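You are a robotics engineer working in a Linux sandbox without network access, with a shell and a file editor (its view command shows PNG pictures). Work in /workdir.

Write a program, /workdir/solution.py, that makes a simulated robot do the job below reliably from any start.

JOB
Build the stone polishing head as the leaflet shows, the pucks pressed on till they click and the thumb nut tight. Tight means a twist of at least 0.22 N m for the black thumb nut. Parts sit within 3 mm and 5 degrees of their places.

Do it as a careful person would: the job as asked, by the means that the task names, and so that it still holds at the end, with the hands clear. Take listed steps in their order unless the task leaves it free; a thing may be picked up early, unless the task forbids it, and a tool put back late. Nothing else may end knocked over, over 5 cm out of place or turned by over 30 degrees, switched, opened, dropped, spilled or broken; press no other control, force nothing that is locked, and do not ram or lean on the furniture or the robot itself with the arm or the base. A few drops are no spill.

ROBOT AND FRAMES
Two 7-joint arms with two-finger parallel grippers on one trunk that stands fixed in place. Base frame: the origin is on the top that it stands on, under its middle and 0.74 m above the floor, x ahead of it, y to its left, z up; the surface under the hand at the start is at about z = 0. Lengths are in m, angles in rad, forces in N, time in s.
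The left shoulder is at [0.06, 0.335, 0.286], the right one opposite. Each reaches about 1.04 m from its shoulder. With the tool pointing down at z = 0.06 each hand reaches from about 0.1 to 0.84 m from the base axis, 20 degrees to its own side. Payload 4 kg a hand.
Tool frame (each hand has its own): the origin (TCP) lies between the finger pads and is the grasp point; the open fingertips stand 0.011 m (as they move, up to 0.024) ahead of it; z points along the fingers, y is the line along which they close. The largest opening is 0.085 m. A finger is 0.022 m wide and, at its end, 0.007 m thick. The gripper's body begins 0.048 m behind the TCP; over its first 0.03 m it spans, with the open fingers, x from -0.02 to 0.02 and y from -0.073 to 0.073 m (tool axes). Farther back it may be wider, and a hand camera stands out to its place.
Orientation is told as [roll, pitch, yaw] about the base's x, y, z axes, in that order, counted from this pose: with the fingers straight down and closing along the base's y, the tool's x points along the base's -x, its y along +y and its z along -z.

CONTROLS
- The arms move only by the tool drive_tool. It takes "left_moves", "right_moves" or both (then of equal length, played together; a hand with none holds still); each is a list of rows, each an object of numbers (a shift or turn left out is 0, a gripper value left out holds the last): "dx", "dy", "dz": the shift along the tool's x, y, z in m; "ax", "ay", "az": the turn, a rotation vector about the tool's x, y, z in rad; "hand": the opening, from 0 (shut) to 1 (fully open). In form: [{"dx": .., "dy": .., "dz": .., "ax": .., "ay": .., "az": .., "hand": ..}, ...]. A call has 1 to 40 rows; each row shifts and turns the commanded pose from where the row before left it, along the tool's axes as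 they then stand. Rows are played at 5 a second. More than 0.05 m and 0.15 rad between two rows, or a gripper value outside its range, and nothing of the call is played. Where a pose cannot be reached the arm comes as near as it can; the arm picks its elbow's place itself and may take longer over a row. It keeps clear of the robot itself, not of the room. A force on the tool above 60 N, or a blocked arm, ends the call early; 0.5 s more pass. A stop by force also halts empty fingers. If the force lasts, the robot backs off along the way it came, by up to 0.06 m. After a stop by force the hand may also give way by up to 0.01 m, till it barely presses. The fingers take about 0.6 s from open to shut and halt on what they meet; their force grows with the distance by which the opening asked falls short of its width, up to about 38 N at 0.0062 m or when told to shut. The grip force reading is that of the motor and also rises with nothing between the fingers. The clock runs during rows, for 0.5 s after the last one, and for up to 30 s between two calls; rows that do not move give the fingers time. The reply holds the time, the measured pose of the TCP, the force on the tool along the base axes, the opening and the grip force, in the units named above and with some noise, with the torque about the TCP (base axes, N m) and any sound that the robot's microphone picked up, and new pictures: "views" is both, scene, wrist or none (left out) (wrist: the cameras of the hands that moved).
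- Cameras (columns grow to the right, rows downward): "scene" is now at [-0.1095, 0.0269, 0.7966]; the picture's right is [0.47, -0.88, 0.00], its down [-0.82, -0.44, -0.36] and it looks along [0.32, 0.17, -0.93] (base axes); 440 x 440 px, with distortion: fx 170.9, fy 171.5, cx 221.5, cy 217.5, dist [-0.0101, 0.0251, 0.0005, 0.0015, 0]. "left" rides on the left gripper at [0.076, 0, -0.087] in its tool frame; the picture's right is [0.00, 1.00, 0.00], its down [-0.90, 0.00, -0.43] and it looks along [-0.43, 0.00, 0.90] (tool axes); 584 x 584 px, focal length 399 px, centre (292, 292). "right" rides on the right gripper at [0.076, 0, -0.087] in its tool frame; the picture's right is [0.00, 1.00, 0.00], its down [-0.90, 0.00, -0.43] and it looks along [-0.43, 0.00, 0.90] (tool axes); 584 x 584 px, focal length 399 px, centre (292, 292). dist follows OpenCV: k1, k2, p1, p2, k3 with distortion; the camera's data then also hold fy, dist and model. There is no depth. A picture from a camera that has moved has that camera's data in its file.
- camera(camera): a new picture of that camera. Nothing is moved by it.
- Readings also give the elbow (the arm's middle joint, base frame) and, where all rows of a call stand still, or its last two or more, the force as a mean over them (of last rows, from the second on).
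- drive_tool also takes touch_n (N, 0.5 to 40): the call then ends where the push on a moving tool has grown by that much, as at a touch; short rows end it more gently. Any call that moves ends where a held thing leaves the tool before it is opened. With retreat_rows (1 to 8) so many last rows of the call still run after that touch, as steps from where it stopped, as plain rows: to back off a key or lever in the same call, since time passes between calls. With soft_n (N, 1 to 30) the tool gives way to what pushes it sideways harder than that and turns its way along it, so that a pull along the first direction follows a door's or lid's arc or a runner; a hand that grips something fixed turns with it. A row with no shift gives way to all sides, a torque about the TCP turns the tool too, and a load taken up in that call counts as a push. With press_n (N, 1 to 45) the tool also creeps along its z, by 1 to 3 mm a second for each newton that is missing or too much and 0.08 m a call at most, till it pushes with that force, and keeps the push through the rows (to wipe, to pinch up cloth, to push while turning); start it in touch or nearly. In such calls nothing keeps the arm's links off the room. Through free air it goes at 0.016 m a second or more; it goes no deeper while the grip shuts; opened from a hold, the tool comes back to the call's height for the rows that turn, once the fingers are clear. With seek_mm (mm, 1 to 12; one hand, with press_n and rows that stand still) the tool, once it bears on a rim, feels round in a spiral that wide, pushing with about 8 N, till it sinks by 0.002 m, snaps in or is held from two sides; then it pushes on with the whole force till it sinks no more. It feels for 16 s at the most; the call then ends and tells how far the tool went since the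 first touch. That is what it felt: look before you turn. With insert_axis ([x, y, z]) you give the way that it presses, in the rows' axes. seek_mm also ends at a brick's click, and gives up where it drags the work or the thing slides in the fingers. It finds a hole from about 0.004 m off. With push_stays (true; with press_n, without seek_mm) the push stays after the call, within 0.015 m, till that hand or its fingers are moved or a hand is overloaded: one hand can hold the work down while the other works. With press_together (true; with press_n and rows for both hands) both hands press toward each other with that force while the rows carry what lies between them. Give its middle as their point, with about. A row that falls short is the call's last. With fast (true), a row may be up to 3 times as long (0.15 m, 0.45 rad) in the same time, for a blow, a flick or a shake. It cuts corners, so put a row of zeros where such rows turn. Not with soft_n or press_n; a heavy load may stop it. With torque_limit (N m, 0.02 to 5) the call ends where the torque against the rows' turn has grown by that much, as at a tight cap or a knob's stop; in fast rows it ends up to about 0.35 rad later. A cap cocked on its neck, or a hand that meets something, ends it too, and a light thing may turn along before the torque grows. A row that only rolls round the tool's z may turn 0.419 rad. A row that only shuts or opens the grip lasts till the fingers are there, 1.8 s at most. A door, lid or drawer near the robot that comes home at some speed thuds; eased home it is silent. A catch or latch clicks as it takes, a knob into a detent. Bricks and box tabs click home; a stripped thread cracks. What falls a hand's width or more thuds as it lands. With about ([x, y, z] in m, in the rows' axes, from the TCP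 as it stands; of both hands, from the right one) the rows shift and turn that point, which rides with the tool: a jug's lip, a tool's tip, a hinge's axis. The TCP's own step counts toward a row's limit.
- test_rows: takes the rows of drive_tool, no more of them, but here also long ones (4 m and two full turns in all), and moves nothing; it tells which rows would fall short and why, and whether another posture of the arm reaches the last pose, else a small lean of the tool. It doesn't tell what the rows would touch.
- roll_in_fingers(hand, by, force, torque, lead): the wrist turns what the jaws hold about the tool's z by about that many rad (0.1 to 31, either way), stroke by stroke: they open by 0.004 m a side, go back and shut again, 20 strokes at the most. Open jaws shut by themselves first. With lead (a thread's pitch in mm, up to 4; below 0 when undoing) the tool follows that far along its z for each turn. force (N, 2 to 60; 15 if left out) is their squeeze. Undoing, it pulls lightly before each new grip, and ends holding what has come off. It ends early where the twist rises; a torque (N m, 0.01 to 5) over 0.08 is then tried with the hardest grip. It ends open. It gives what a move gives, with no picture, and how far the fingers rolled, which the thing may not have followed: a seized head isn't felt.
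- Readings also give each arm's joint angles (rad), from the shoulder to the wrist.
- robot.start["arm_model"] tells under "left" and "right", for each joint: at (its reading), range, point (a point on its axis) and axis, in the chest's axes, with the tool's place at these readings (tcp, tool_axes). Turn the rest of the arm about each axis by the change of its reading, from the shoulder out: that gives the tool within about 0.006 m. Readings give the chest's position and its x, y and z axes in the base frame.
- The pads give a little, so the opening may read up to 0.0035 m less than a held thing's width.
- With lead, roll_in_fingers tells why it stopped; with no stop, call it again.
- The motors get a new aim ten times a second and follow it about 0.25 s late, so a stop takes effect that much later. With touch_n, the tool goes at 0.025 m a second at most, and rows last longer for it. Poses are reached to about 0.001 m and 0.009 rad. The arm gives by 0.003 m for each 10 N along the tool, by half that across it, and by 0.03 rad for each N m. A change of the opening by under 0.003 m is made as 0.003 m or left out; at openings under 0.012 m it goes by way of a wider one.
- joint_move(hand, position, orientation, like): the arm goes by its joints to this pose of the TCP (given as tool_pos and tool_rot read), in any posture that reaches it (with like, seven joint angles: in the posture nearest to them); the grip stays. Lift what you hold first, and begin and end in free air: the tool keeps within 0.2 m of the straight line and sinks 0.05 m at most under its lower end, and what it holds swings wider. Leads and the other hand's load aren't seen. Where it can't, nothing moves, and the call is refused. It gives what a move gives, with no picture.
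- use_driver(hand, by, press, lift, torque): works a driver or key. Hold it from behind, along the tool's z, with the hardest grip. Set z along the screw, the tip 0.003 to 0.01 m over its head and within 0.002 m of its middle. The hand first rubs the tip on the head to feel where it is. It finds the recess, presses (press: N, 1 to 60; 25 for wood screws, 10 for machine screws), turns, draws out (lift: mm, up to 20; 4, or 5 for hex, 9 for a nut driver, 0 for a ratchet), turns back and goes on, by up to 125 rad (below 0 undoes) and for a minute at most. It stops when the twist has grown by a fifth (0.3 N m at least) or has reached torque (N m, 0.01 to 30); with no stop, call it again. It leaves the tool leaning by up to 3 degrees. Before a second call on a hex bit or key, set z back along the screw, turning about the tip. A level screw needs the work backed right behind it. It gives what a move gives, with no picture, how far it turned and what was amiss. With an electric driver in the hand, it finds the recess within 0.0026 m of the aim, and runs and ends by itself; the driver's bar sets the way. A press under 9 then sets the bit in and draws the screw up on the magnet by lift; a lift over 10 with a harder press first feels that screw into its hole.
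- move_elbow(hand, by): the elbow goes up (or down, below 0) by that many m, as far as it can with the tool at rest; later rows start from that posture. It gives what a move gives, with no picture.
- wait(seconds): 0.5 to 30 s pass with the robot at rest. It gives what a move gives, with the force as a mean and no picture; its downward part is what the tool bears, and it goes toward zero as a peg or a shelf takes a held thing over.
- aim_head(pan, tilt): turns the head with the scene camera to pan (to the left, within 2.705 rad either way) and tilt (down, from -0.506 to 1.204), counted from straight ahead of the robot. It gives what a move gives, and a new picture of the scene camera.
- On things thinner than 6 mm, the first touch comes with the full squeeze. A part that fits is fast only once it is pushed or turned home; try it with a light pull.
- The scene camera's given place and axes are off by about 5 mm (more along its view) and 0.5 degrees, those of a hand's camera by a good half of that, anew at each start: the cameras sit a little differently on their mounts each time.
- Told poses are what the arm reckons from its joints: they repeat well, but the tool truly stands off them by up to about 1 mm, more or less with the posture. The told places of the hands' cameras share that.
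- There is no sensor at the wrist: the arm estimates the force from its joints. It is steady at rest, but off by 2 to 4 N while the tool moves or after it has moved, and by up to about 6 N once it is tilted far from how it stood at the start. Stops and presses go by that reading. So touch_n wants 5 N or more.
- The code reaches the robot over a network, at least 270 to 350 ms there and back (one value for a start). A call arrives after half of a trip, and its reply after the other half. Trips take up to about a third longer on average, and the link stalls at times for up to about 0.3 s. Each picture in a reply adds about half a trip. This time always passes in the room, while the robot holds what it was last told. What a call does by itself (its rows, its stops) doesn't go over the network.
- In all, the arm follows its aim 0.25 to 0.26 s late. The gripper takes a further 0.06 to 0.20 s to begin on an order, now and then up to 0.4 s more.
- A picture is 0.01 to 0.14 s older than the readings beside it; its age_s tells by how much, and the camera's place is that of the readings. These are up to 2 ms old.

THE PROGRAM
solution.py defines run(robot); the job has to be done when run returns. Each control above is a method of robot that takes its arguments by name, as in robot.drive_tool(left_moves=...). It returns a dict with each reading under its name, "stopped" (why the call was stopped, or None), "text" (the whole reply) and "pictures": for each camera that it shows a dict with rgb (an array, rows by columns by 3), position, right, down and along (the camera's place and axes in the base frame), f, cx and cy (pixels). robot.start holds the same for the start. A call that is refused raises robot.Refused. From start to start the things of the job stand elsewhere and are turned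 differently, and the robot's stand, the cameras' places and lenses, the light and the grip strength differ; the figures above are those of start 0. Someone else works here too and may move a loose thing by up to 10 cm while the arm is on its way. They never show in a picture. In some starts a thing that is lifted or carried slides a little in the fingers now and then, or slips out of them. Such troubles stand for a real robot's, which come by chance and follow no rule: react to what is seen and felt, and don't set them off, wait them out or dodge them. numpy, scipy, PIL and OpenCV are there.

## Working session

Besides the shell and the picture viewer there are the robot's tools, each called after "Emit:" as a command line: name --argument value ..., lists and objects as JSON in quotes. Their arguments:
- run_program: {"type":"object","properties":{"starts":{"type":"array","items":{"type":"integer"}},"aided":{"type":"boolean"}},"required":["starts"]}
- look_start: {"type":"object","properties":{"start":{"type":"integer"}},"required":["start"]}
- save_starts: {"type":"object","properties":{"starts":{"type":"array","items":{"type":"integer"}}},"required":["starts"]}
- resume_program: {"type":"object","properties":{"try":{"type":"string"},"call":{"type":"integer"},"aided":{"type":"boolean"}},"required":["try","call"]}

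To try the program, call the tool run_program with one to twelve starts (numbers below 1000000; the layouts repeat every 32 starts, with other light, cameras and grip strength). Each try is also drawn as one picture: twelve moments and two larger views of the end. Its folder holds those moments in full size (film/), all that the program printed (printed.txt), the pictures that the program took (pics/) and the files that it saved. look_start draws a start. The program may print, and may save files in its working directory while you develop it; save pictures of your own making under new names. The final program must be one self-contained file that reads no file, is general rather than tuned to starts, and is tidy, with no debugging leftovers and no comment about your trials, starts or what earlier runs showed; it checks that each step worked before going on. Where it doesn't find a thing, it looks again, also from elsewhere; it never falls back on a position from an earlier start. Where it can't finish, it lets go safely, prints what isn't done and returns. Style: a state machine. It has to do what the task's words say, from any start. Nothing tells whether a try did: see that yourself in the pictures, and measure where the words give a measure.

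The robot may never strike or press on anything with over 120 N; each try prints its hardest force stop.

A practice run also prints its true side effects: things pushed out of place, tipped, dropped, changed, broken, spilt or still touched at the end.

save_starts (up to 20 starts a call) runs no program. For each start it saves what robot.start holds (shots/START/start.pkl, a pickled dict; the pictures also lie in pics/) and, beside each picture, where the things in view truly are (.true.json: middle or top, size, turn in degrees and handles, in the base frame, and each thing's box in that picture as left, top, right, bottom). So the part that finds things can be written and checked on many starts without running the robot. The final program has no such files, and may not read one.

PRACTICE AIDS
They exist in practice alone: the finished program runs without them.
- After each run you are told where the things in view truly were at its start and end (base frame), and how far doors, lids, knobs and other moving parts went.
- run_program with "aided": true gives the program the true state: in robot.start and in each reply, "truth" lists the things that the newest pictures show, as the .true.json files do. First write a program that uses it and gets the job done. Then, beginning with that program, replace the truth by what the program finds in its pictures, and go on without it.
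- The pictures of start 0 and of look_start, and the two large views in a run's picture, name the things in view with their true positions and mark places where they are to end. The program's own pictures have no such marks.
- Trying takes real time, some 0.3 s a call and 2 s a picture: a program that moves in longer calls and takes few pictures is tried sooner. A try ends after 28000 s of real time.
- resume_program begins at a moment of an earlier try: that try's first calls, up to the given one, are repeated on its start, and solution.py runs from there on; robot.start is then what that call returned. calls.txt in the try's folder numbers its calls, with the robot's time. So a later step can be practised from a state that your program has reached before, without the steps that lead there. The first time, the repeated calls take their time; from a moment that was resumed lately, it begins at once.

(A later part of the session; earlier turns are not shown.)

```bash
cd /workdir; cat src/b_vision.py
```

```text
# -------------------------------------------------------------------- vision

def chroma(rgb):
    """Brightness, and red and blue against green on a log scale."""
    smooth = cv2.GaussianBlur(rgb.astype(np.float32), (0, 0), 1.0)
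    log = np.log(smooth + 6)
    return smooth, np.stack([log[..., 0] - log[..., 1], log[..., 2] - log[..., 1]], axis=-1)


def wood_tone(pictures):
    """The chroma of the table top in one camera's pictures: the most orange of their common colours."""
    smooth, tones = chroma(np.vstack([picture['rgb'] for picture in pictures]))
    tones = tones[(smooth[..., 1] > 45) & (tones[..., 0] < 0.45) & (tones[..., 1] > -0.7)]
    orange = tones @ [0.5, -0.87]
    tone = tones[orange > np.percentile(orange, 80)].mean(axis=0)
    for _ in range(6):
        tone = tones[length(tones - tone) < 0.09].mean(axis=0)
    return tone


class View:
    """A picture with its camera.  `clear` tells the pixels that the own hand leaves free."""

    def __init__(self, picture, tone, mount=(0,) * 6):
        self.rgb = picture['rgb'].astype(np.float32)
        if 'dist' in picture:
            lens = np.array([[picture['f'], 0, picture['cx']], [0, picture['f'], picture['cy']], [0, 0, 1]])
            self.rgb = cv2.undistort(self.rgb, lens, np.asarray(picture['dist']))
        left, _, right = np.linalg.svd(np.column_stack([picture[axis] for axis in ('right', 'down', 'along')]))
        self.told = make_place(picture['position'], left @ right)
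        self.place = self.told @ offset(mount)
        self.focal = picture['f']
        self.centre = np.array([picture['cx'], picture['cy']]) - 0.5
        self.clear = np.zeros(self.rgb.shape[:2], bool)
        self.clear[3:-3, 3:-3] = True
        self.colours = self._classify(tone)

    def _classify(self, tone):
        smooth, tones = chroma(self.rgb)
        red, blue = np.moveaxis(tones - tone, -1, 0)
        orange = 0.5 * red - 0.87 * blue
        wood = (abs(0.87 * red + 0.5 * blue) < 0.08) & (orange > -0.14) & (orange < 0.2)
        usual, bright = np.percentile(smooth[wood, 1], (50, 90)) if wood.any() else (110, 130)
        light = smooth[..., 1] / usual
        glare = smooth[..., :2].min(axis=-1) > 235
        colours = {'wood': wood & ~glare, 'red': (red > 0.3) & (blue > -0.25),
                   'green': (red < -0.33) & (blue < 0.2), 'blue': (blue > 0.44) & (red < -0.24),
                   'brass': (blue < -0.26) & (red < 0.3) | glare}
        # Small dark things and a wall in shade take on the hue of wood.
        colours['bare'] = colours['wood'] & (light > 0.75 * cv2.morphologyEx(light, cv2.MORPH_CLOSE, np.ones((11, 11))))
        colours['table'] = colours['wood'] & (smooth[..., 1] > 0.5 * bright)
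        colours['steel'] = (orange < -0.17) & ~colours['green'] & ~colours['blue'] | glare
        colours['dark'] = colours['steel'] & (light < 0.85) | (light < 0.2)
        colours['shiny'] = colours['brass'] | (light > 1)
        colours['bristle'] = (orange < -0.08) & ~colours['green'] & ~colours['blue']
        return colours

    @property
    def eye(self):
        return self.place[:3, 3]

    def project(self, points, place=None):
        place = self.place if place is None else place
        local = (points - place[:3, 3]) @ place[:3, :3]
        flat = np.clip(local[..., :2] / np.maximum(local[..., 2:], 1e-3), -4, 4)
        return flat * self.focal + self.centre

    def read(self, layer, pixels):
        """The values of a layer at the pixels; those outside read as its border."""
        index = np.clip(np.rint(pixels), 0, np.array(layer.shape[::-1]) - 1).astype(int)
        return layer[index[..., 1], index[..., 0]]

    def shows(self, colour, points):
        return self.read(self.colours[colour] & self.clear, self.project(points))

    def without(self, place, hulls, margin):
        """A copy of `clear` without the hulls of these sets of points, grown by a margin in pixels."""
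        covered = np.zeros(self.clear.shape, np.uint8)
        for points in hulls:
            pixels = np.rint(self.project(apply(place, points))).astype(np.int32)
            cv2.fillConvexPoly(covered, cv2.convexHull(pixels), 1)
        return self.clear & ~cv2.dilate(covered, np.ones((2 * margin + 1,) * 2, np.uint8)).astype(bool)

    def cover(self, centres, radius):
        """Takes balls round these points, such as an arm's links, out of `clear`."""
        covered = np.zeros(self.clear.shape, np.uint8)
        depths = (centres - self.eye) @ self.place[:3, 2]
        for centre, depth in zip(centres[depths > 0.04], depths[depths > 0.04]):
            size = self.focal * radius * length(centre - self.eye) / depth ** 2
            if length(centre - self.eye) < 2.2 * depth:
                cv2.circle(covered, np.rint(self.project(centre)).astype(int).tolist(), int(size), 1, -1)
        self.clear &= covered == 0

    def contrast(self, colour, known):
        """A layer that is up to 1 where a colour stands out, -1 where it is not, and 0 on the known things."""
        clear = np.all([self.clear] + [self.without(thing.place, thing.kind.shape.corners(), 3) for thing in known], 0)
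        shown = 1.0 * (self.colours[colour] & clear)
        common = excess(cv2.GaussianBlur(shown, (0, 0), 40), 0.3) / 0.7
        return cv2.GaussianBlur(np.where(self.colours[colour], shown - common, -1.0 * self.clear), (0, 0), 1.0)

    def edge_strength(self, pixels, normals, reach):
        """The colour gradient across each edge point, at steps of half a pixel within the reach."""
        steps = np.arange(-2 * reach - 4, 2 * reach + 5) / 2
        across = pixels[:, None] + normals[:, None] * steps[:, None]
        along = normals[:, None, ::-1] * [1, -1]
        profile = sum(cv2.remap(self.rgb, (across + k * along).astype(np.float32), None, cv2.INTER_LINEAR,
                                borderMode=cv2.BORDER_REPLICATE) for k in (-1.2, 0, 1.2)) / 3
        profile = 2 * profile - 1.3 * profile.mean(axis=-1, keepdims=True)  # Hue counts more than shade.
        return 2 * length(ndimage.gaussian_filter1d(profile, 1.2, axis=1, order=1))[:, 4:-4]


def match(view, shape, place, span, step, yaws=(0.0,), least=0.65):
    """Shifts and turns a shape till its marks best show their colours.  Gives (score, place).

    At least the share `least` of the marks has to be in view for a full score.
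    """
    shifts = np.arange(-round(span / step), round(span / step) + 1) * step
    shifts = lattice(shifts, shifts, (0,))
    best = (0.0, place)
    for yaw in yaws:
        turned = place @ level(yaw=yaw)
        eye = apply(inverse(turned), view.eye)
        shares = []
        for colour, points in shape.marks:
            pixels = view.project(apply(turned, points[~shape.hides(points, eye)]) + shifts[:, None])
            seen = view.read(view.clear, pixels)
            hits = (view.read(view.colours[colour], pixels) & seen).sum(axis=1)
            shares.append(hits / np.maximum(seen.sum(axis=1), least * seen.shape[1] + 1e-6))
        scores = np.prod(shares, axis=0)
        if scores.max() > best[0]:
            top = shifts[scores.argmax()]
            plateau = (scores > 0.97 * scores.max()) & (length(shifts - top) < 4 * step)
            best = (scores.max(), level(*shifts[plateau].mean(axis=0)) @ turned)
    return best


def candidates(view, kind):
    """Points of the table over which a patch of the kind's colour and size lies."""
    colour, inner, outer, height = kind.patch
    cell = 0.002 if outer < 0.05 else 0.004
    ticks = np.arange(-0.5, 0.5, cell)
    middle = view.eye + view.place[:3, 2] * view.eye[2] / max(-view.place[2, 2], 0.7)
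    ground = np.stack(np.broadcast_arrays(middle[0] + ticks[:, None], middle[1] + ticks, height), axis=-1)
    patch = view.shows(colour, ground).astype(np.float32)
    side = np.arange(-int(outer / cell) - 10, int(outer / cell) + 11) * cell
    radius = np.hypot(side[:, None], side)
    inside = (radius >= inner) & (radius <= outer)
    beyond = (radius > outer + 5 * cell) & (radius < outer + 10 * cell)
    response = cv2.filter2D(patch, -1, inside / inside.sum() - beyond / beyond.sum(), borderType=cv2.BORDER_CONSTANT)
    peaks = (response > 0.3) & (response == ndimage.maximum_filter(response, 15))
    return ground[peaks][np.argsort(-response[peaks])][:, :2]


def spot(view, kind):
    """The score and place of each thing of a kind that a picture shows standing on the table."""
    found, tried = [], []
    for point in candidates(view, kind):
        if len(tried) == 14 or any(length(point - other) < 0.025 for other in tried):
            continue
        tried.append(point)
        place = level(*point)
        if kind is BRUSH:
            _, place = match(view, kind.shape, place, 0.045, 0.005, np.arange(24) * TURN / 24)
        yaws = np.arange(-3, 4) * 0.05 if kind is BRUSH else (0.0,)
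        score, place = match(view, kind.shape, place, 0.01, 0.0015, yaws)
        if score > 0.4:
            found.append((score, place))
    found.sort(key=lambda sighting: -sighting[0])
    return [(score, place) for i, (score, place) in enumerate(found)
            if all(length(place[:2, 3] - better[:2, 3]) > 1.2 * kind.radius for _, better in found[:i])]


class Edges:
    """The points on a shape's edges that a view can see."""

    def __init__(self, view, shape, place, clear=None):
        clear = view.clear if clear is None else clear
        keep = view.read(clear, view.project(apply(place, shape.points)))
        keep[keep] = ~shape.hides(shape.points[keep], apply(inverse(place), view.eye))
        self.view, self.points, self.tangents = view, shape.points[keep], shape.tangents[keep]

    def linearise(self, project, count):
        """Pixels, normals and the motion across the edge per unit of each of the parameters."""
        pixels = project(self.points, np.zeros(count))
        along = project(self.points + self.tangents * 1e-4, np.zeros(count)) - pixels
        normals = unit(along[:, ::-1] * [1, -1])
        motion = [((project(self.points, step) - pixels) * normals).sum(axis=1) for step in np.eye(count) * 1e-5]
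        return pixels, normals, np.transpose(motion) / 1e-5

    def misses(self, pixels, normals, reach):
        """How far the picture's edge lies from each point, and how much that counts."""
        strength = self.view.edge_strength(pixels, normals, reach)
        peak = strength.argmax(axis=1)
        inner = np.clip(peak, 1, 4 * reach - 1)
        before, top, after = (strength[np.arange(len(peak)), inner + k] for k in (-1, 0, 1))
        miss = (inner + 0.5 * (before - after) / np.minimum(before - 2 * top + after, -1e-6)) / 2 - reach
        sure = (peak == inner) * np.clip((top - 2.5) / 6, 0, 1)
        return np.where(sure > 0, miss, 0), sure


def robust_step(motion, miss, sure, prior, sigma):
    """The least-squares step that removes the misses, with a pull of the parameters back by `prior`."""
    free = sigma > 0
    step = np.zeros(len(sigma))
    for scale in (2.0, 1.0, 0.6, 0.6):
        weights = 0.2 * sure / (1 + ((miss - motion @ step) / scale) ** 2)
        weighted = motion[:, free].T * weights
        step[free] = np.linalg.solve(weighted @ motion[:, free] + np.diag(sigma[free] ** -2.0),
                                     weighted @ miss - prior[free] / sigma[free] ** 2)
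    return step


Fit = namedtuple('Fit', 'place share')


def fit(view, shape, place, span, sigma, clear=None):
    """Lays a shape's edges on the picture's.  Gives the place and the share of edge points that agree.

    span and sigma hold, for the three shifts and three turns in the shape's frame, how far
    to search and how far the place may be off (0: not at all).
    """
    span, sigma, moved = np.array(span, float), np.array(sigma, float), np.zeros(6)
    edges = Edges(view, shape, place, clear)
    if len(edges.points) < 12:
        return Fit(place, 0.0)

    def project(points, step):
        return view.project(apply(place @ offset(moved + step), points))

    for _ in range(2):
        pixels, normals, motion = edges.linearise(project, 6)
        travel = np.percentile(abs(motion), 90, axis=0) * span
        most = 15 if np.count_nonzero(span) < 3 else 8
        counts = np.minimum(np.ceil(travel), most).astype(int)
        steps = lattice(*[np.linspace(-s, s, 2 * n + 1) for s, n in zip(span, counts)])
        shifts = steps @ motion.T
        reach = int(abs(shifts).max()) + 2
        strength = view.edge_strength(pixels, normals, reach)
        strength = strength / (strength + 12)
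        strength = ndimage.gaussian_filter1d(strength, max(1.0, travel.max() / most), axis=1)
        scores = strength[np.arange(len(pixels)), np.rint(2 * (shifts + reach)).astype(int)].sum(axis=1)
        moved += steps[scores.argmax()]
        span = span * 1.5 / np.maximum(counts, 1.5)
    edges = Edges(view, shape, place @ offset(moved), clear)
    if len(edges.points) < 12:
        return Fit(place, 0.0)
    for reach in (3, 2, 2, 2):
        pixels, normals, motion = edges.linearise(project, 6)
        miss, sure = edges.misses(pixels, normals, reach)
        moved += robust_step(motion, miss, sure, moved, sigma)
    tolerance = np.clip(0.6 * MM * view.focal / length(view.eye - place[:3, 3]), 1.0, 1.7)
    return Fit(place @ offset(moved), np.mean((sure > 0.15) & (abs(miss) < tolerance)))


def best_turn(view, shape, place, period, clear=None):
    """The place, turned about its z so that the shape's edges meet the strongest edges of the picture."""
    def strength(turned):
        edges = Edges(view, shape, turned, clear)
        if len(edges.points) < 12:
            return 0.0
        pixels, normals, _ = edges.linearise(lambda points, _: view.project(apply(turned, points)), 1)
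        peaks = view.edge_strength(pixels, normals, 2).max(axis=1)
        return np.mean(peaks / (peaks + 12))

    return max((place @ level(yaw=yaw) for yaw in np.arange(-period / 2, period / 2, 0.03)), key=strength)


def fit_at_any_depth(view, kind, shape, place):
    """Fits a thing in the view of a camera that may sit a centimetre off along its axis."""
    turn, fits = 0.1 * bool(kind.period), []
    for depth in np.linspace(-0.012, 0.012, 7):
        _, start = match(view, kind.shape, level(*depth * view.place[:3, 2]) @ place, 0.012, 0.0015)
        fits.append(fit(view, shape, start, (0.003, 0.003, 0, 0, 0, turn), (0.01, 0.01, 0.01, 0.01, 0.01, turn)))
    return max(fits, key=lambda found: found.share)


def find_astray(views, kind, centre, known, floor):
    """Searches all places and leans near a point for a part whose colour the known things do not account for.

    floor gives the height of what is known to stand under any points.  Gives the share of the
    part that shows its colour, and its place.
    """
    random = np.random.default_rng(0)
    points, normals = kind.shape.faces(kind.patch[1], *kind.band)
    middle = level(*points.mean(axis=0))
    known = [thing for thing in known if kind.patch[0] in (thing.kind.patch[0], 'steel')]
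    layers = [view.contrast(kind.patch[0], known) for view in views]

    def agreement(places, count, strictness):
        """The area in the pictures that speaks for each place, and the whole area that the part covers."""
        chosen = random.choice(len(points), count)
        axes = places[:, :3, :3].transpose(0, 2, 1)
        spots, facing = places[:, None, :3, 3] + points[chosen] @ axes, normals[chosen] @ axes
        areas = np.array([excess((facing * (view.eye - spots)).sum(axis=-1), 0) / length(view.eye - spots) ** 3
                          for view in views])
        values = np.array([view.read(layer, view.project(spots)) for view, layer in zip(views, layers)])
        values = np.maximum(values, -strictness) - 2 * (spots[..., 2] < floor(spots) - 0.002)
        return (areas * values).mean(axis=(0, 2)), areas.mean(axis=(0, 2))

    def scatter(count, lean, yaw):
        leans = Rotation.from_rotvec(random.normal(size=(count, 3)) * (lean, lean, 0))
        return (leans * Rotation.from_rotvec(random.normal(size=(count, 3)) * (0, 0, yaw))).as_matrix()

    seeds = np.r_[centre[:2], 0] + random.uniform((-0.2, -0.2, 0), (0.2, 0.2, 0.08), (300000, 3))
    shown = sum(view.read(layer, view.project(seeds)) for view, layer in zip(views, layers))
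    seeds = seeds[np.argsort(np.where(seeds[:, 2] > floor(seeds), -shown, np.inf))]
    seeds, axes = seeds[np.geomspace(20, 4000, 12000).astype(int) - 20], scatter(12000, 0.6, 9)
    axes[::3] *= (1, -1, -1)  # These begin upside down.
    places = make_place(seeds - (axes @ random.choice(points, 12000)[..., None])[..., 0], axes)
    for spread, strictness in zip(np.geomspace(0.01, 0.0004, 30), np.linspace(0.1, 1.5, 30)):
        best = places[np.argsort(-agreement(places, 300, strictness)[0])[:int(20 + 12000 * spread)]]
        turn = spread / max(kind.radius, 0.025)
        steps = make_place(random.normal(size=(700, 3)) * spread / 2, scatter(700, turn, turn))
        places = np.vstack([best, random.choice(best, 700) @ middle @ steps @ inverse(middle)])
    scores, areas = agreement(best, 3000, 1)
    place = best[scores.argmax()]
    if place[2, 2] < 0 and kind not in (PUCK, PUCK_BACK, BRUSH):  # The others look the same both ways up.
        place = place @ middle @ offset([0, 0, 0, np.pi, 0, 0]) @ inverse(middle)
    return (scores / areas)[scores.argmax()], place


def fit_in_views(views, shape, place):
    """Lays a shape's edges on those of several views at once, with all shifts and turns free."""
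    middle, sigma = level(*shape.points.mean(axis=0)), np.repeat([0.004, 0.15], 3)

    def moved(step):
        return place @ middle @ offset(step) @ inverse(middle)

    for reach in (9, 7, 5, 4, 3, 2, 2, 2):
        rows = []
        for view in views:
            edges = Edges(view, shape, place)
            if len(edges.points) >= 12:
                pixels, normals, motion = edges.linearise(lambda points, step: view.project(apply(moved(step), points)), 6)
                rows.append((motion, *edges.misses(pixels, normals, reach)))
        if len(rows) < 2:
            return Fit(place, 0.0)
        motion, miss, sure = (np.concatenate(column) for column in zip(*rows))
        place = moved(robust_step(3 / max(reach, 3) * motion, 3 / max(reach, 3) * miss, sure, np.zeros(6), sigma))
    return Fit(place, np.mean((sure > 0.15) & (abs(miss) < 1.2)))


def fit_mount(views, shape, places, guess, turn):
    """Finds how the camera sits on its mount from several views of one thing on the table.

    places holds where each view by itself puts the thing, and turn how far its yaw may be off.
    Gives the mount's error, the thing's place and the share of edge points that agree.
    """
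    sigma = np.array([0.003, 0.003, 0.005, 0.006, 0.006, 0.006, 0.01, 0.01, 0.0003, 0.002, 0.002, turn])
    edges = [Edges(view, shape, place) for view, place in zip(views, places)]
    state = np.zeros(12)
    for round_ in range(7):
        rows = []
        for edge, place in zip(edges, places):
            def project(points, step, view=edge.view):
                total = state + step
                return view.project(apply(guess @ offset(total[6:]), points), view.told @ offset(total[:6]))

            pixels, normals, motion = edge.linearise(project, 12)
            if round_ < 3:
                miss = ((edge.view.project(apply(place, edge.points)) - pixels) * normals).sum(axis=1)
                rows.append((motion, miss, np.ones(len(miss))))
            else:
                rows.append((motion, *edge.misses(pixels, normals, 2)))
        motion, miss, sure = (np.concatenate(column) for column in zip(*rows))
        state += robust_step(motion, miss, sure, state, sigma)
    return state[:6], guess @ offset(state[6:]), np.mean((sure > 0.15) & (abs(miss) < 1.0))
```

```bash
cd /workdir; cat src/d_table.py
```

```text
# --------------------------------------------------------------------- table

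CELL = 0.0025
GROUND = np.stack(np.broadcast_arrays(np.arange(-0.7, 1.1, CELL)[:, None], np.arange(-1, 1.15, CELL), 0.0), axis=-1)
TRUNK = Shape().tube(0, 50, 0, 90).add(Shape().tube(0, 30, 0, 900), level(-0.015))
ARM_FOOT = Shape().tube(0, 56, 0, 400)


def cells(points):
    """The index into the maps of the cells under these points."""
    index = np.rint((points[..., :2] - GROUND[0, 0, :2]) / CELL).astype(np.int32)
    return index[..., 0].clip(0, GROUND.shape[0] - 1), index[..., 1].clip(0, GROUND.shape[1] - 1)


def window(centre, radius):
    low, high = cells(centre[:2] - radius), cells(centre[:2] + radius)
    return slice(low[0], high[0] + 1), slice(low[1], high[1] + 1)


def grown(layer, count):
    return cv2.dilate(layer, cv2.getStructuringElement(cv2.MORPH_ELLIPSE, (2 * count + 1,) * 2))


class Relief:
    """How high things stand on the table, and where the table ends."""

    def __init__(self, heights, unexplained, outline):
        self.heights = heights
        self.walls = outline[outline[:, 0] > -0.6]  # The robot's back is to the open room.
        self.solid = grown(heights, 1)
        self.near = [grown(np.maximum(heights, 0.022 * unexplained, dtype=np.float32), 1),
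                     grown(heights, 3), grown(heights, 6)]

    def risk(self, points):
        """For each set of points: infinite if one is inside a thing, else the more the nearer they come."""
        index, height = cells(points), points[..., 2]
        risk = sum(weight * (height < layer[index]).any(axis=-1) for weight, layer in zip((0.4, 0.7, 0.2), self.near))
        return np.where((height < self.solid[index]).any(axis=-1), np.inf, risk)

    def beyond(self, points):
        """How far the points lie past the table's edge, where a wall may stand."""
        return (points[..., :2] @ self.walls[:, :2].T + self.walls[:, 2]).max(axis=-1, initial=-1)

    def overhang(self, points):
        """For each set of points, the risk of meeting a wall."""
        beyond = self.beyond(points).max(axis=-1)
        return np.minimum(60 * excess(beyond, -0.025), 6 + beyond)


# worth: how well it was seen.  Below SURE it may be something else that looks alike.
Thing = namedtuple('Thing', 'kind place worth')
SURE = 0.33
LEVEL_SHARE = 0.46  # Seen from near by, fewer edge points fit only if a part leans.


def sighting(view, kind, score, found):
    return Thing(kind, found.place, score * found.share ** 2 / length(found.place[:3, 3] - view.eye))


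def overlap(thing, other):
    return length(thing.place[:2, 3] - other.place[:2, 3]) < 0.8 * (thing.kind.radius + other.kind.radius)


class Table:
    """What the cameras have shown of the table and of the things on it."""

    def __init__(self, arms):
        self.arms = arms
        self.seen, self.wood, self.top = np.zeros((3, *GROUND.shape[:2]), bool)
        self.hints = {kind.name: np.zeros_like(self.seen) for kind in (DISC, *PARTS)}  # where its colour has shown
        self.doubt = np.ones(GROUND.shape[:2], np.float32)
        self.outline = np.array([[0.0, 0.0, -1.0]])
        self.leaflets = []
        self.things = []
        self.disc = None
        self.head = disc_shape()  # with the parts that are on it
        self.mounted = {}  # the steps that are done, each with its part's place on the disc
        self.surveyed = False

    def inside(self, points, margin=0.0):
        return (points[..., :2] @ self.outline[:, :2].T + self.outline[:, 2]).max(axis=-1) < -margin

    def map_colours(self, view):
        pixels, distances = view.project(GROUND), length(GROUND - view.eye)
        seen = view.read(view.clear, pixels) & (distances < 2.3 * view.eye[2])
        wood, top = (view.read(ndimage.binary_erosion(view.colours[colour], iterations=2), pixels) & seen
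                     for colour in ('bare', 'table'))
        self.seen |= seen
        self.wood |= wood
        self.top |= top
        for kind in (DISC, *PARTS):
            self.hints[kind.name] |= view.read(view.colours[kind.patch[0]], pixels) & seen
        self.doubt *= np.where(seen & (distances < 0.65), np.where(wood, 0.03, 0.4), np.where(wood, 0.5, 1))

    def map_furniture(self):
        """Finds the table's outline and the leaflets that stand on it."""
        labels, _ = ndimage.label(ndimage.binary_opening(self.top, iterations=4))
        large = np.flatnonzero(np.bincount(labels.ravel())[1:] * CELL ** 2 > 0.03) + 1
        if not len(large):
            raise Setback('the table is not in view')
        top = np.isin(labels, large)
        rim = GROUND[top & ~ndimage.binary_erosion(top)][:, :2]
        self.outline = ConvexHull(cv2.boxPoints(cv2.minAreaRect(rim.astype(np.float32)))).equations
        rim = rim[self.inside(rim, 0.03)][::5]
        self.leaflets = []
        for _ in range(2):
            if not len(rim):
                break
            score, best = self._leaflet_match(np.c_[rim, 0 * rim[:, 0]], np.arange(180) * TURN / 180)
            for size in (0.004, 0.0015):
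                ticks = np.arange(-5, 6) * size
                score, best = self._leaflet_match(best + lattice(ticks, ticks, (0,)), 2.5 * ticks)
            if score > 1.05:
                self.leaflets.append(level(*best[:2], 0, best[2]))
                rim = rim[length(rim - apply(self.leaflets[-1], np.array([0.1, 0, 0]))[:2]) > 0.4]

    def _leaflet_match(self, starts, turns):
        """The best of the places (x, y, yaw) for a straight foot with wood before and beside it."""
        along = np.linspace(-0.204, 0.204, 18)
        front, back = lattice((-0.005, -0.012), along), lattice((0.004, 0.04, 0.08), along)
        beside = np.array([(x, side * (0.215 + x)) for x in (0.005, 0.015, 0.03) for side in (-1, 1)])
        vacant, best = self.wood | ~self.inside(GROUND), (-np.inf, None)
        for turn in turns:
            places = starts + [0, 0, turn]
            axes = level(yaw=places[0, 2])[:2, :2]
            before, under, sides = (cells(places[:, None, :2] + points @ axes.T) for points in (front, back, beside))
            scores = (self.wood[before].sum(axis=1) / np.maximum(self.seen[before].sum(axis=1), 20)
                      + 0.5 * self.wood[sides].mean(axis=1) - 3 * vacant[under].mean(axis=1)
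                      - excess(0.5, self.seen[under].mean(axis=1)))
            if scores.max() > best[0]:
                best = (scores.max(), places[scores.argmax()])
        return best

    def note(self, *views):
        """Brings the places of the disc and of the loose parts up to date with these views."""
        if self.disc is None:
            discs = [thing for view in views for thing in self._things_in(view, DISC)]
            if discs:
                disc = max(discs, key=lambda thing: thing.worth)
                self.disc, self.things = disc.place, self.others(disc)
        for view in views:
            for thing in list(self.things):
                pixels = view.project(apply(thing.place, thing.kind.shape.marks[0][1]))
                if view.read(view.clear & view.colours['wood'], pixels).mean() > 0.7 and thing.kind is not SPLASH:
                    self.lose(thing)
            for thing in [thing for kind in PARTS for thing in self._things_in(view, kind)]:
                if all(thing.worth > 0.8 * other.worth for other in self.things if overlap(thing, other)):
                    self.add(thing)

    def _is_free(self, point, radius):
        on_disc = self.disc is not None and length(point[:2] - self.disc[:2, 3]) < DISC.radius + radius
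        on_leaflet = any(leaflet_top(apply(inverse(place), point)[:2]) for place in self.leaflets)
        return self.inside(point) and not on_disc and not on_leaflet

    def _things_in(self, view, kind):
        shape, turn = self.shape_of(kind), 0.1 * bool(kind.period)
        for score, place in spot(view, kind):
            if self._is_free(place[:3, 3], kind.radius):
                if kind in (DISC, NUT):
                    place = best_turn(view, shape, place, kind.period)
                found = fit(view, shape, place, (0.004, 0.004, 0, 0, 0, turn), (0.005, 0.005, 0, 0, 0, turn))
                near = kind.radius < 0.05 and length(view.eye - place[:3, 3]) < 0.33
                if found.share > (LEVEL_SHARE if near else 0.3):
                    yield sighting(view, kind, score, found)

    def known(self):
        mounted = [Thing(step.kind, self.disc @ step.site, 1.0) for step in self.mounted]
        return [Thing(DISC, self.disc, 1.0)] + mounted + self.all_of(*PARTS)

    def stray_colour(self, view, kind):
        """The point where a view shows a kind's colour on table that was once bare and on no known thing, or None."""
        layer = np.max([view.contrast(look.patch[0], self.known()) for look in looks(kind)], axis=0)
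        shown = view.read(layer, view.project(GROUND)).clip(0)
        patch = cv2.blur(shown * self.wood, (6, 6))
        return GROUND.reshape(-1, 3)[patch.argmax()] if patch.max() > 0.5 else None

    def astray(self, views, kind, centre):
        """A part of this kind that the views show leaning or lying on something near a point, or None."""
        if len(views) < 2 or self.disc is None:
            return None
        floor = ndimage.minimum_filter(self.heights(), 3) + self.unexplained()  # What lay there all along is not ours.
        for look in looks(kind):
            share, place = find_astray(views, look, centre, self.known(), lambda points: floor[cells(points)])
            if share > 0.2:
                return Thing(kind, place, 1.0)
        return None

    def mount(self, mounted):
        self.mounted, self.head = mounted, disc_shape()
        for step, place in mounted.items():
            self.head.add(step.kind.shape, place)

    def is_empty(self, view, step):
        """Whether a view shows that the part of a finished step has left its place."""
        colour, points = step.kind.shape.marks[0]
        points = apply(step.site, points)
        points = apply(self.disc, points[~self.head.hides(points, apply(inverse(self.disc), view.eye))])
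        count = view.read(view.clear, view.project(points)).sum()
        return count >= 8 and view.shows(colour, points).sum() < 0.1 * count

    def shape_of(self, kind):
        return self.head if kind is DISC else kind.shape

    def others(self, thing):
        return [other for other in self.things if thing is None or not overlap(thing, other)]

    def add(self, thing):
        self.things = self.others(thing) + [thing]

    def remove(self, thing):
        self.things = self.others(thing)

    def lose(self, thing):
        if thing.kind is DISC:
            self.disc = None
        else:
            self.remove(thing)
        self.suspect(thing.place[:3, 3])

    def suspect(self, point):
        """Makes the surroundings of a point the next to be searched."""
        distances = length(GROUND[..., :2] - point[:2])
        self.doubt += 20 * np.exp(-(distances / 0.11) ** 2) + np.exp(-(distances / 0.3) ** 2)

    def all_of(self, *kinds):
        return [thing for thing in self.things if thing.kind in kinds and thing.worth > SURE]

    def heights(self, without=None):
        standing = [(TRUNK.top, level(), 0.08)] + [(ARM_FOOT.top, level(*arm.shoulder[:2]), 0.08) for arm in self.arms]
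        standing += [(leaflet_top, place, 0.3) for place in self.leaflets]
        standing += [(thing.kind.shape.top, thing.place, 0.12) for thing in self.others(without)]
        if self.disc is not None:
            standing.append((self.head.top, self.disc, 0.12))
        heights = np.zeros(GROUND.shape[:2], np.float32)
        for top, place, radius in standing:
            part = window(place[:3, 3], radius)
            heights[part] = np.maximum(heights[part], top(apply(inverse(place), GROUND[part])[..., :2]))
        return heights

    def unexplained(self):
        """The cells that were never seen bare and that no known thing accounts for."""
        return grown(1 - grown((self.wood | (self.heights() > 0)).astype(np.uint8), 4), 4) > 0

    def relief(self, without=None):
        return Relief(self.heights(without), self.unexplained(), self.outline)
```

```bash
cd /workdir; cat src/e_plan.py
```

```text
# ------------------------------------------------------------------ planning

TILTS = [0.0] + [side * tilt for tilt in (0.1, 0.2, 0.29, 0.37, 0.44, 0.51, 0.58, 0.66) for side in (-1, 1)]
ALL_ROUND = np.arange(36) * TURN / 36
HOVER = 0.05  # of the hand over a grasp, for a last look
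CARRY = 0.068  # of a carried part's foot over the table; the splash ring may droop and goes higher
PICK_PLAY, RELEASE_PLAY = 0.012, 0.007  # how much wider than a part the fingers open
ROLL_TILTS = 0.7 - np.linspace(0, TURN / 4, 13)  # of a hand that gives a part a quarter turn on the table


def holds(kind):
    """The poses that the hand can take on a part, in the part's frame."""
    if kind.roll:
        return np.vstack([rolling_holds(kind, heading, TILTS) for heading in (0, np.pi)])
    flips = (np.pi, 0.0) if kind in (BRUSH, SPLASH) else (0.0,)
    poses = np.array([(0, 0, 0, flip + TURN / 4 * (kind is SPLASH), tilt) for flip in flips for tilt in TILTS])
    heading, tilt = poses[:, 3:].T
    # A tilted pad reaches low with one corner only, so that corner goes to the part's middle.
    poses[:, :2] = [SPLASH_WALL * (kind is SPLASH), 0] - (0.02 * tilt).clip(-0.006, 0.006)[:, None] * direction(heading)
    poses[:, 2] = kind.tips + FINGER_HALF_WIDTH * abs(np.sin(tilt))
    poses[:, :3] -= tip_reach(kind.width) * tool_axes(poses)[..., 2]
    return poses


def rolling_holds(kind, heading, tilts):
    """Holds over the middle of a fallen part that keep clear of its underside and of the next one, at -x."""
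    poses = lattice((0,), (0,), (0,), (heading,), tilts)
    along = tool_axes(poses)[..., 2]
    least = kind.tips + FINGER_HALF_WIDTH * abs(along[:, ::-1]) - [kind.roll[1], np.inf, 0]
    least[:, 0] += FINGER_HALF_WIDTH * excess(along[:, 0], 0)
    poses[:, :3] = np.maximum([0, 0, kind.roll[0]] + FINGER_HALF_WIDTH * along, least) - tip_reach(kind.width) * along
    return poses


def quarter_turns(count):
    return offset([0, 0, 0, 0, -count * TURN / 4, 0])


def stances(thing):
    """A part that has gone astray, once for each way in which it can be gripped and stood on the table."""
    kind, half = thing.kind, thing.kind.shape.height / 2

    def stance(yaw, turns, side, **changes):
        """The part on the face that lies so many quarter turns from its foot, over the side at that yaw."""
        roll = (half, side, half)[turns::-1]
        frame = level(z=half, yaw=yaw) @ quarter_turns(turns) @ level(z=-roll[0])
        changes.update({'period': TURN, 'roll': roll} if turns else {'period': TURN / 2})
        return Thing(kind._replace(shape=Shape().add(kind.shape, inverse(frame)), **changes), thing.place @ frame, 1.0)

    if kind is BRUSH:  # It is gripped across, or along its base and well clear of the tongue.
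        found = [stance(0, turns, 0.024) for turns in range(3)]
        found += [stance(way * TURN / 4, turns, 0.014, width=0.048, tips=0.009)
                  for way, turns in ((1, 0), (1, 1), (-1, 1))]
    else:
        downhill = bearing(-thing.place[2, :2])
        found = [thing] + [stance(downhill + yaw, 2, kind.radius) for yaw in ALL_ROUND[::3]]
        found += [stance(downhill, 1, kind.radius)] * (kind is not SPLASH)
    return [option for option in found if option.place[2, 2] > 0.4]


def turned_poses(place, local, turns):
    """Poses given in a part's frame, for each turn of the part at that place (poses x turns x 5)."""
    return place_pose(np.array([place @ level(yaw=turn) for turn in turns]) @ pose_place(local)[:, None])


def alike(poses, pose, shift, turn):
    return ((length(poses[..., :2] - pose[:2]) < shift) & (abs(wrap(poses[..., 3] - pose[3])) < turn)
            & (abs(poses[..., 4] - pose[4]) < turn / 2))


# hold: the hand's pose in the part's frame.  play: how much wider than the part the fingers open
# to take it.  pick and put: the hand's poses at both ends.  step: the step that is done, or None
# if the part is only set down where a better hold on it can be had.
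Plan = namedtuple('Plan', 'cost arm thing hold play pick put step')


class Planner:
    """Chooses the hand, its poses and its routes."""

    def __init__(self, table):
        self.table = table
        self.failed = []

    def grasps(self, arm, kind, place, local, turns, play, relief):
        """The poses for these holds and turns, and what each costs."""
        poses = turned_poses(place, local, turns)
        points = hand_points(kind.width + play)
        costs = arm.costs(poses, points, relief) + 2 * poses[..., 4] ** 2
        costs[costs < np.inf] += 0.3 * arm.costs(raised(poses[costs < np.inf], CARRY), points, relief)
        costs += 3 * excess(poses[..., 4], 0) ** 2  # The camera gets a flat view on that side.
        for failed_arm, pose in self.failed:
            costs += 1.5 * (failed_arm is arm) * alike(poses, pose, 0.03, 0.4)
        return poses, costs

    def picks(self, arm, thing, local, play, relief):
        """The plans, as yet without an end, that begin with one of these holds on a thing."""
        turns = np.arange(0, TURN - 0.01, thing.kind.period) if thing.kind.period else ALL_ROUND
        poses, costs = self.grasps(arm, thing.kind, thing.place, local, turns, play, relief)
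        askew = abs(tool_axes(poses)[..., 1] @ thing.place[:3, 2])
        costs += np.where(askew < 0.62, 4 * askew + 15 * excess(askew, 0.17), np.inf)
        return [(k, Plan(costs[k, turn], arm, thing, local[k], play, poses[k, turn], None, None))
                for k, turn in np.argwhere(costs < np.inf)]

    def puts(self, arm, step, local, relief):
        turns = (0.0,) if step.kind is BRUSH else ALL_ROUND
        poses, costs = self.grasps(arm, step.kind, self.table.disc @ step.site, local, turns, RELEASE_PLAY, relief)
        if step.kind is NUT:  # It needs room for a sixth of a turn.
            costs = np.max([np.roll(costs, k, axis=1) for k in range(7)], axis=0)
        return poses, costs + 6 * poses[..., 4] ** 2 + (2.5 if step.kind is NUT else 0.7) * abs(poses[..., 4])

    def plan(self, things, steps, current):
        """The cheapest way to get one of these things nearer to one of these steps, or None."""
        kind, arms = steps[0].kind, self.table.arms
        local, relief = holds(kind), self.table.relief()
        puts = [(arm, step, *self.puts(arm, step, local, relief)) for arm in arms for step in steps]
        finisher, _, _, last_costs = min(puts, key=lambda put: put[3].min())
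        plans = []
        for thing, arm in itertools.product(things, arms):
            for k, plan in self.picks(arm, thing, local, PICK_PLAY, self.table.relief(thing)):
                cost = plan.cost + 0.4 * (arm is not current)
                plans.append(plan._replace(cost=cost + last_costs.min() + 1.6))
                plans += [plan._replace(cost=cost + costs[k].min(), put=poses[k, costs[k].argmin()], step=step)
                          for putter, step, poses, costs in puts if putter is arm]
        return self.cheapest(plans, finisher, local[last_costs.min(axis=1).argmin()])

    def rescue(self, thing, current):
        """The cheapest way to take a part that leans or lies on something to a bare spot, or None."""
        relief, plans = self.table.relief(), []
        headroom = thing.kind.shape.height - thing.kind.tips
        for stance, arm, play, share in itertools.product(stances(thing), self.table.arms,
                                                          (PICK_PLAY, RELEASE_PLAY, 0.004), (0.1, 0.35, 0.6)):
            extra = 0.4 * (arm is not current) + share + 150 * (PICK_PLAY - play) + 0.5 * len(stance.kind.roll)
            picks = self.picks(arm, stance, raised(holds(stance.kind), share * headroom), play, relief)
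            plans += [plan._replace(cost=plan.cost + extra) for _, plan in picks]
        return self.cheapest(plans, current, holds(thing.kind)[0])

    def cheapest(self, plans, next_arm, next_hold):
        """The cheapest of these plans for which there is a way to the part, and a way on with it."""
        barred = []
        for plan in sorted((plan for plan in plans if plan.cost < np.inf), key=lambda plan: plan.cost):
            if any(plan.arm is other.arm and (unreached or plan.step is other.step)
                   and alike(plan.pick, other.pick, 0.03, 0.7) for other, unreached in barred):
                continue
            reached = self.reaches(plan.arm, raised(plan.pick, HOVER))
            if reached and plan.step is None:
                plan = plan._replace(put=self.set_down(plan, next_arm, next_hold))
            if reached and plan.put is not None and self.carriage(plan, plan.pick, inverse(pose_place(plan.hold))):
                return plan
            barred.append((plan, not reached))
        return None

    def set_down(self, plan, next_arm, next_hold):
        """A pose at a bare spot where the plan's hand can leave its part and the next hold be taken."""
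        kind, relief = plan.thing.kind, self.table.relief(plan.thing)
        bare = (relief.heights == 0) & ~self.table.unexplained() & self.table.inside(GROUND, 0.02)
        room = cv2.distanceTransform(bare.astype(np.uint8), cv2.DIST_L2, 5)[::10, ::10] * CELL
        spots = GROUND[::10, ::10]
        need = length(kind.shape.points[:, :2]).max() + 0.015
        next_holds, spare, reach, leeway = next_hold[None], 0.02, 0.47, 0.14
        if kind.roll:  # The same hand needs room there to swing round the part.
            next_arm, next_holds = plan.arm, rolling_holds(kind, plan.hold[3], ROLL_TILTS[::3])
            spare, reach, leeway = 0.06, 0.55, 0.06
        guess = 40 * excess(need + spare, room) + 0.5 * length(spots[..., :2] - plan.pick[:2])
        for arm in (plan.arm, next_arm):
            guess += 10 * excess(abs(length((spots - arm.shoulder)[..., :2]) - reach), leeway)
        options = []
        for point, rough in sorted(zip(spots[room > need], guess[room > need]), key=lambda pair: pair[1])[:60:3]:
            place = level(*point)
            (puts,), (costs,) = self.grasps(plan.arm, kind, place, plan.hold[None], ALL_ROUND, PICK_PLAY, relief)
            picks, after = self.grasps(next_arm, kind, place, next_holds, ALL_ROUND, PICK_PLAY, relief)
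            after, tied = after.max(axis=0), kind is BRUSH or kind.roll
            totals = rough + costs + (after if tied else after.min())
            k = totals.argmin()
            options.append((totals[k], puts[k], picks[len(picks) // 2, k if tied else after.argmin()]))
        for total, put, pick in sorted(options, key=lambda option: option[0]):
            if total < np.inf and self.reaches(next_arm, raised(pick, HOVER)):
                return put
        return None

    def route(self, arm, start, goal, floor, points, centre=(0.0, 0.0)):
        """Legs of poses that lead to the goal with the TCP no lower than the floor on the way, or None.

        The way curves round the shoulder, and the points (tool frame) have to stay clear on it.
        The hand turns about a centre that is given in the level frame of its heading.
        """
        def lever(poses):
            return centre[0] * direction(poses[:, 3]) + centre[1] * direction(poses[:, 3] + TURN / 4)

        relief, ends = self.table.relief(), np.array([start, goal])
        wrists = bearing(arm.posture(ends)[1])
        ends[:, 3] = wrists + wrap(ends[:, 3] - wrists)
        spokes = ends[:, :2] + lever(ends) - arm.shoulder[:2]
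        radii, azimuths = length(spokes), wrists + wrap(bearing(spokes) - wrists)
        best = (np.inf, None)
        for height, bulge in lattice((floor, floor + 0.06, 0.24, 0.34), (0, -0.07, 0.07, -0.15, 0.15, -0.25, 0.25)):
            detour = 3 * abs(height - floor) + 2 * abs(bulge)
            if detour >= best[0]:
                continue
            first, last = np.maximum(ends, [-np.inf, -np.inf, height, -np.inf, -np.inf])
            span = length([np.ptp(radii), np.ptp(azimuths) * radii.max(), last[2] - first[2], np.pi * bulge])
            count = int(max(span / 0.038, length(last[3:] - first[3:]) / 0.125)) + 1
            shares = np.linspace(0, 1, 3 * count + 1)
            poses = np.linspace(first, last, len(shares))
            radius = np.interp(shares, (0, 1), radii) + bulge * np.sin(np.pi * shares)
            azimuth = np.interp(shares, (0, 1), azimuths)
            poses[:, :2] = arm.shoulder[:2] + radius[:, None] * direction(azimuth) - lever(poses)
            costs = arm.costs(raised(poses, -0.006), points, relief)
            costs[:3] = np.minimum(costs[:3], 5)
            cost = detour + costs.max() + costs.mean()
            if cost < best[0]:
                best = (cost, poses[::3])
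        if best[1] is None:
            return None
        legs = np.array_split(best[1][1:], len(best[1]) // 14 + 1)
        if best[1][0, 2] > ends[0, 2] + 0.002:
            legs.insert(0, best[1][:1])
        if best[1][-1, 2] > ends[1, 2] + 0.002:
            legs.append(ends[1:])
        return legs

    def errand(self, arm, start, goal, opening):
        """The route of an empty hand."""
        return self.route(arm, start, goal, CARRY + 0.025, hand_points(opening))

    def reaches(self, arm, pose):
        return self.errand(arm, self.ready_pose(arm), pose, 0.07) is not None

    def carriage(self, plan, start, held):
        """The route of a hand that holds the plan's part, to over where it is to be put."""
        kind, hold = plan.thing.kind, plan.hold
        goal = np.r_[plan.put[:2], CARRY + 0.016 * (kind is SPLASH) + hold[2], plan.put[3:]]
        points = np.vstack([hand_points(kind.width), apply(held, kind.shape.points[::2])])
        return self.route(plan.arm, start, goal, goal[2], points, apply(level(yaw=-hold[3]), -hold[:3]))

    def sweep(self, arm, plan):
        """How far the hand can turn with the nut either way from its pose at the stud."""
        turns = np.arange(-25, 26) * TURN / 36
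        site = level(*(self.table.disc @ plan.step.site)[:3, 3], plan.put[3] - plan.hold[3])
        poses = turned_poses(site, plan.hold[None], turns)[0]
        costs = arm.costs(poses, hand_points(NUT.width + RELEASE_PLAY), self.table.relief())
        good = costs < costs[19:26].max() + 0.35
        low = 25 - np.argmin(np.r_[good[24::-1], False])
        high = min(25 + np.argmin(np.r_[good[26:], False]), low + 25)
        return turns[[low, high]]

    def ready_pose(self, arm, twist=0.0):
        """High over the table, before the arm's own shoulder."""
        return arm.around(-0.4 * arm.side, 0.33, 0.71, twist)

    def rest_pose(self, arm):
        """High up and as far out to the arm's own side as the table reaches."""
        azimuths = arm.side * np.linspace(0.9, -0.5, 8)
        poses = np.array([arm.around(azimuth, 0.27, 0.74, tilt=-1.1) for azimuth in azimuths])
        outside = ~self.table.inside(poses, 0.13)
        return poses[outside.argmin() if not outside.all() else -1]

    def studies(self, arm, thing):
        """Poses, high enough to clear all parts, from which the camera sees a thing from up to four sides."""
        relief, point, chosen = self.table.relief(), thing.place[:3, 3], []
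        azimuth = bearing(point - arm.shoulder)
        for twist, far in ((-2.0, 1.0), (-0.7, 1.25), (0.7, 0.9), (2.0, 1.1)):
            poses = lattice((0,), (0,), (0,), azimuth - twist + np.linspace(-0.5, 0.5, 5), TILTS[:11])
            sight = apply(CAMERA, np.array([0, -0.08, 1]) * max(0.12 + thing.kind.radius, 0.2) * far)
            poses[:, :3] = point - tool_axes(poses) @ sight
            costs = arm.costs(raised(poses, -0.01), hand_points(FULL_OPENING), relief) + 3 * poses[:, 4] ** 2
            if costs.min() < 3 and self.reaches(arm, poses[costs.argmin()]):
                chosen.append(poses[costs.argmin()])
        return chosen

    def in_sight(self, pose, points):
        """How well the hand's camera would see these points of the table from a pose."""
        camera = pose_place(pose) @ CAMERA
        local = apply(inverse(camera), points)
        right, down = np.moveaxis(local[..., :2] / np.maximum(local[..., 2:], 0.01), -1, 0)
        shown = (abs(right) < 0.62) & (down > -0.62) & (down < 0.25) & (length(local) < 0.65)
        rays = points[..., :2] - camera[:2, 3]
        for foot in [np.zeros(2)] + [arm.shoulder[:2] for arm in self.table.arms]:
            nearest = (rays @ (foot - camera[:2, 3]) / (length(rays) ** 2 + 1e-9)).clip(0, 1)
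            shown &= length(camera[:2, 3] + nearest[..., None] * rays - foot) > 0.07
        return shown / length(local) ** 2

    def viewpoint(self, kind, current, tried):
        """The arm and pose from which the camera is the most likely to find a thing of this kind."""
        table, best = self.table, (0.0, None, None)
        relief, reach = table.relief(), np.min([length((GROUND - arm.shoulder)[..., :2]) for arm in table.arms], axis=0)
        doubt = table.doubt * (1 + 30 * table.hints[kind.name]) * (relief.heights == 0) * table.inside(GROUND)
        doubt = cv2.blur(doubt * (reach < 0.85), (8, 8))[::8, ::8]
        keep = doubt > 0.005 * doubt.max()
        for arm in table.arms:
            poses = np.array([arm.around(azimuth, radius, 0.62, twist) for azimuth, radius, twist in
                              lattice(np.linspace(-2.4, 2.4, 17), (0.34, 0.45, 0.58), np.linspace(-2.2, 2.2, 6))])
            for pose, cost in zip(poses, arm.costs(poses, hand_points(FULL_OPENING), relief)):
                if cost < 1.5 and not any(alike(pose, other, 0.08, 0.6) for other in tried):
                    gain = doubt[keep] @ self.in_sight(pose, GROUND[::8, ::8][keep]) * (1.0 if arm is current else 0.6)
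                    if gain > best[0] and self.reaches(arm, pose):
                        best = (gain, arm, pose)
        return best[1:]
```

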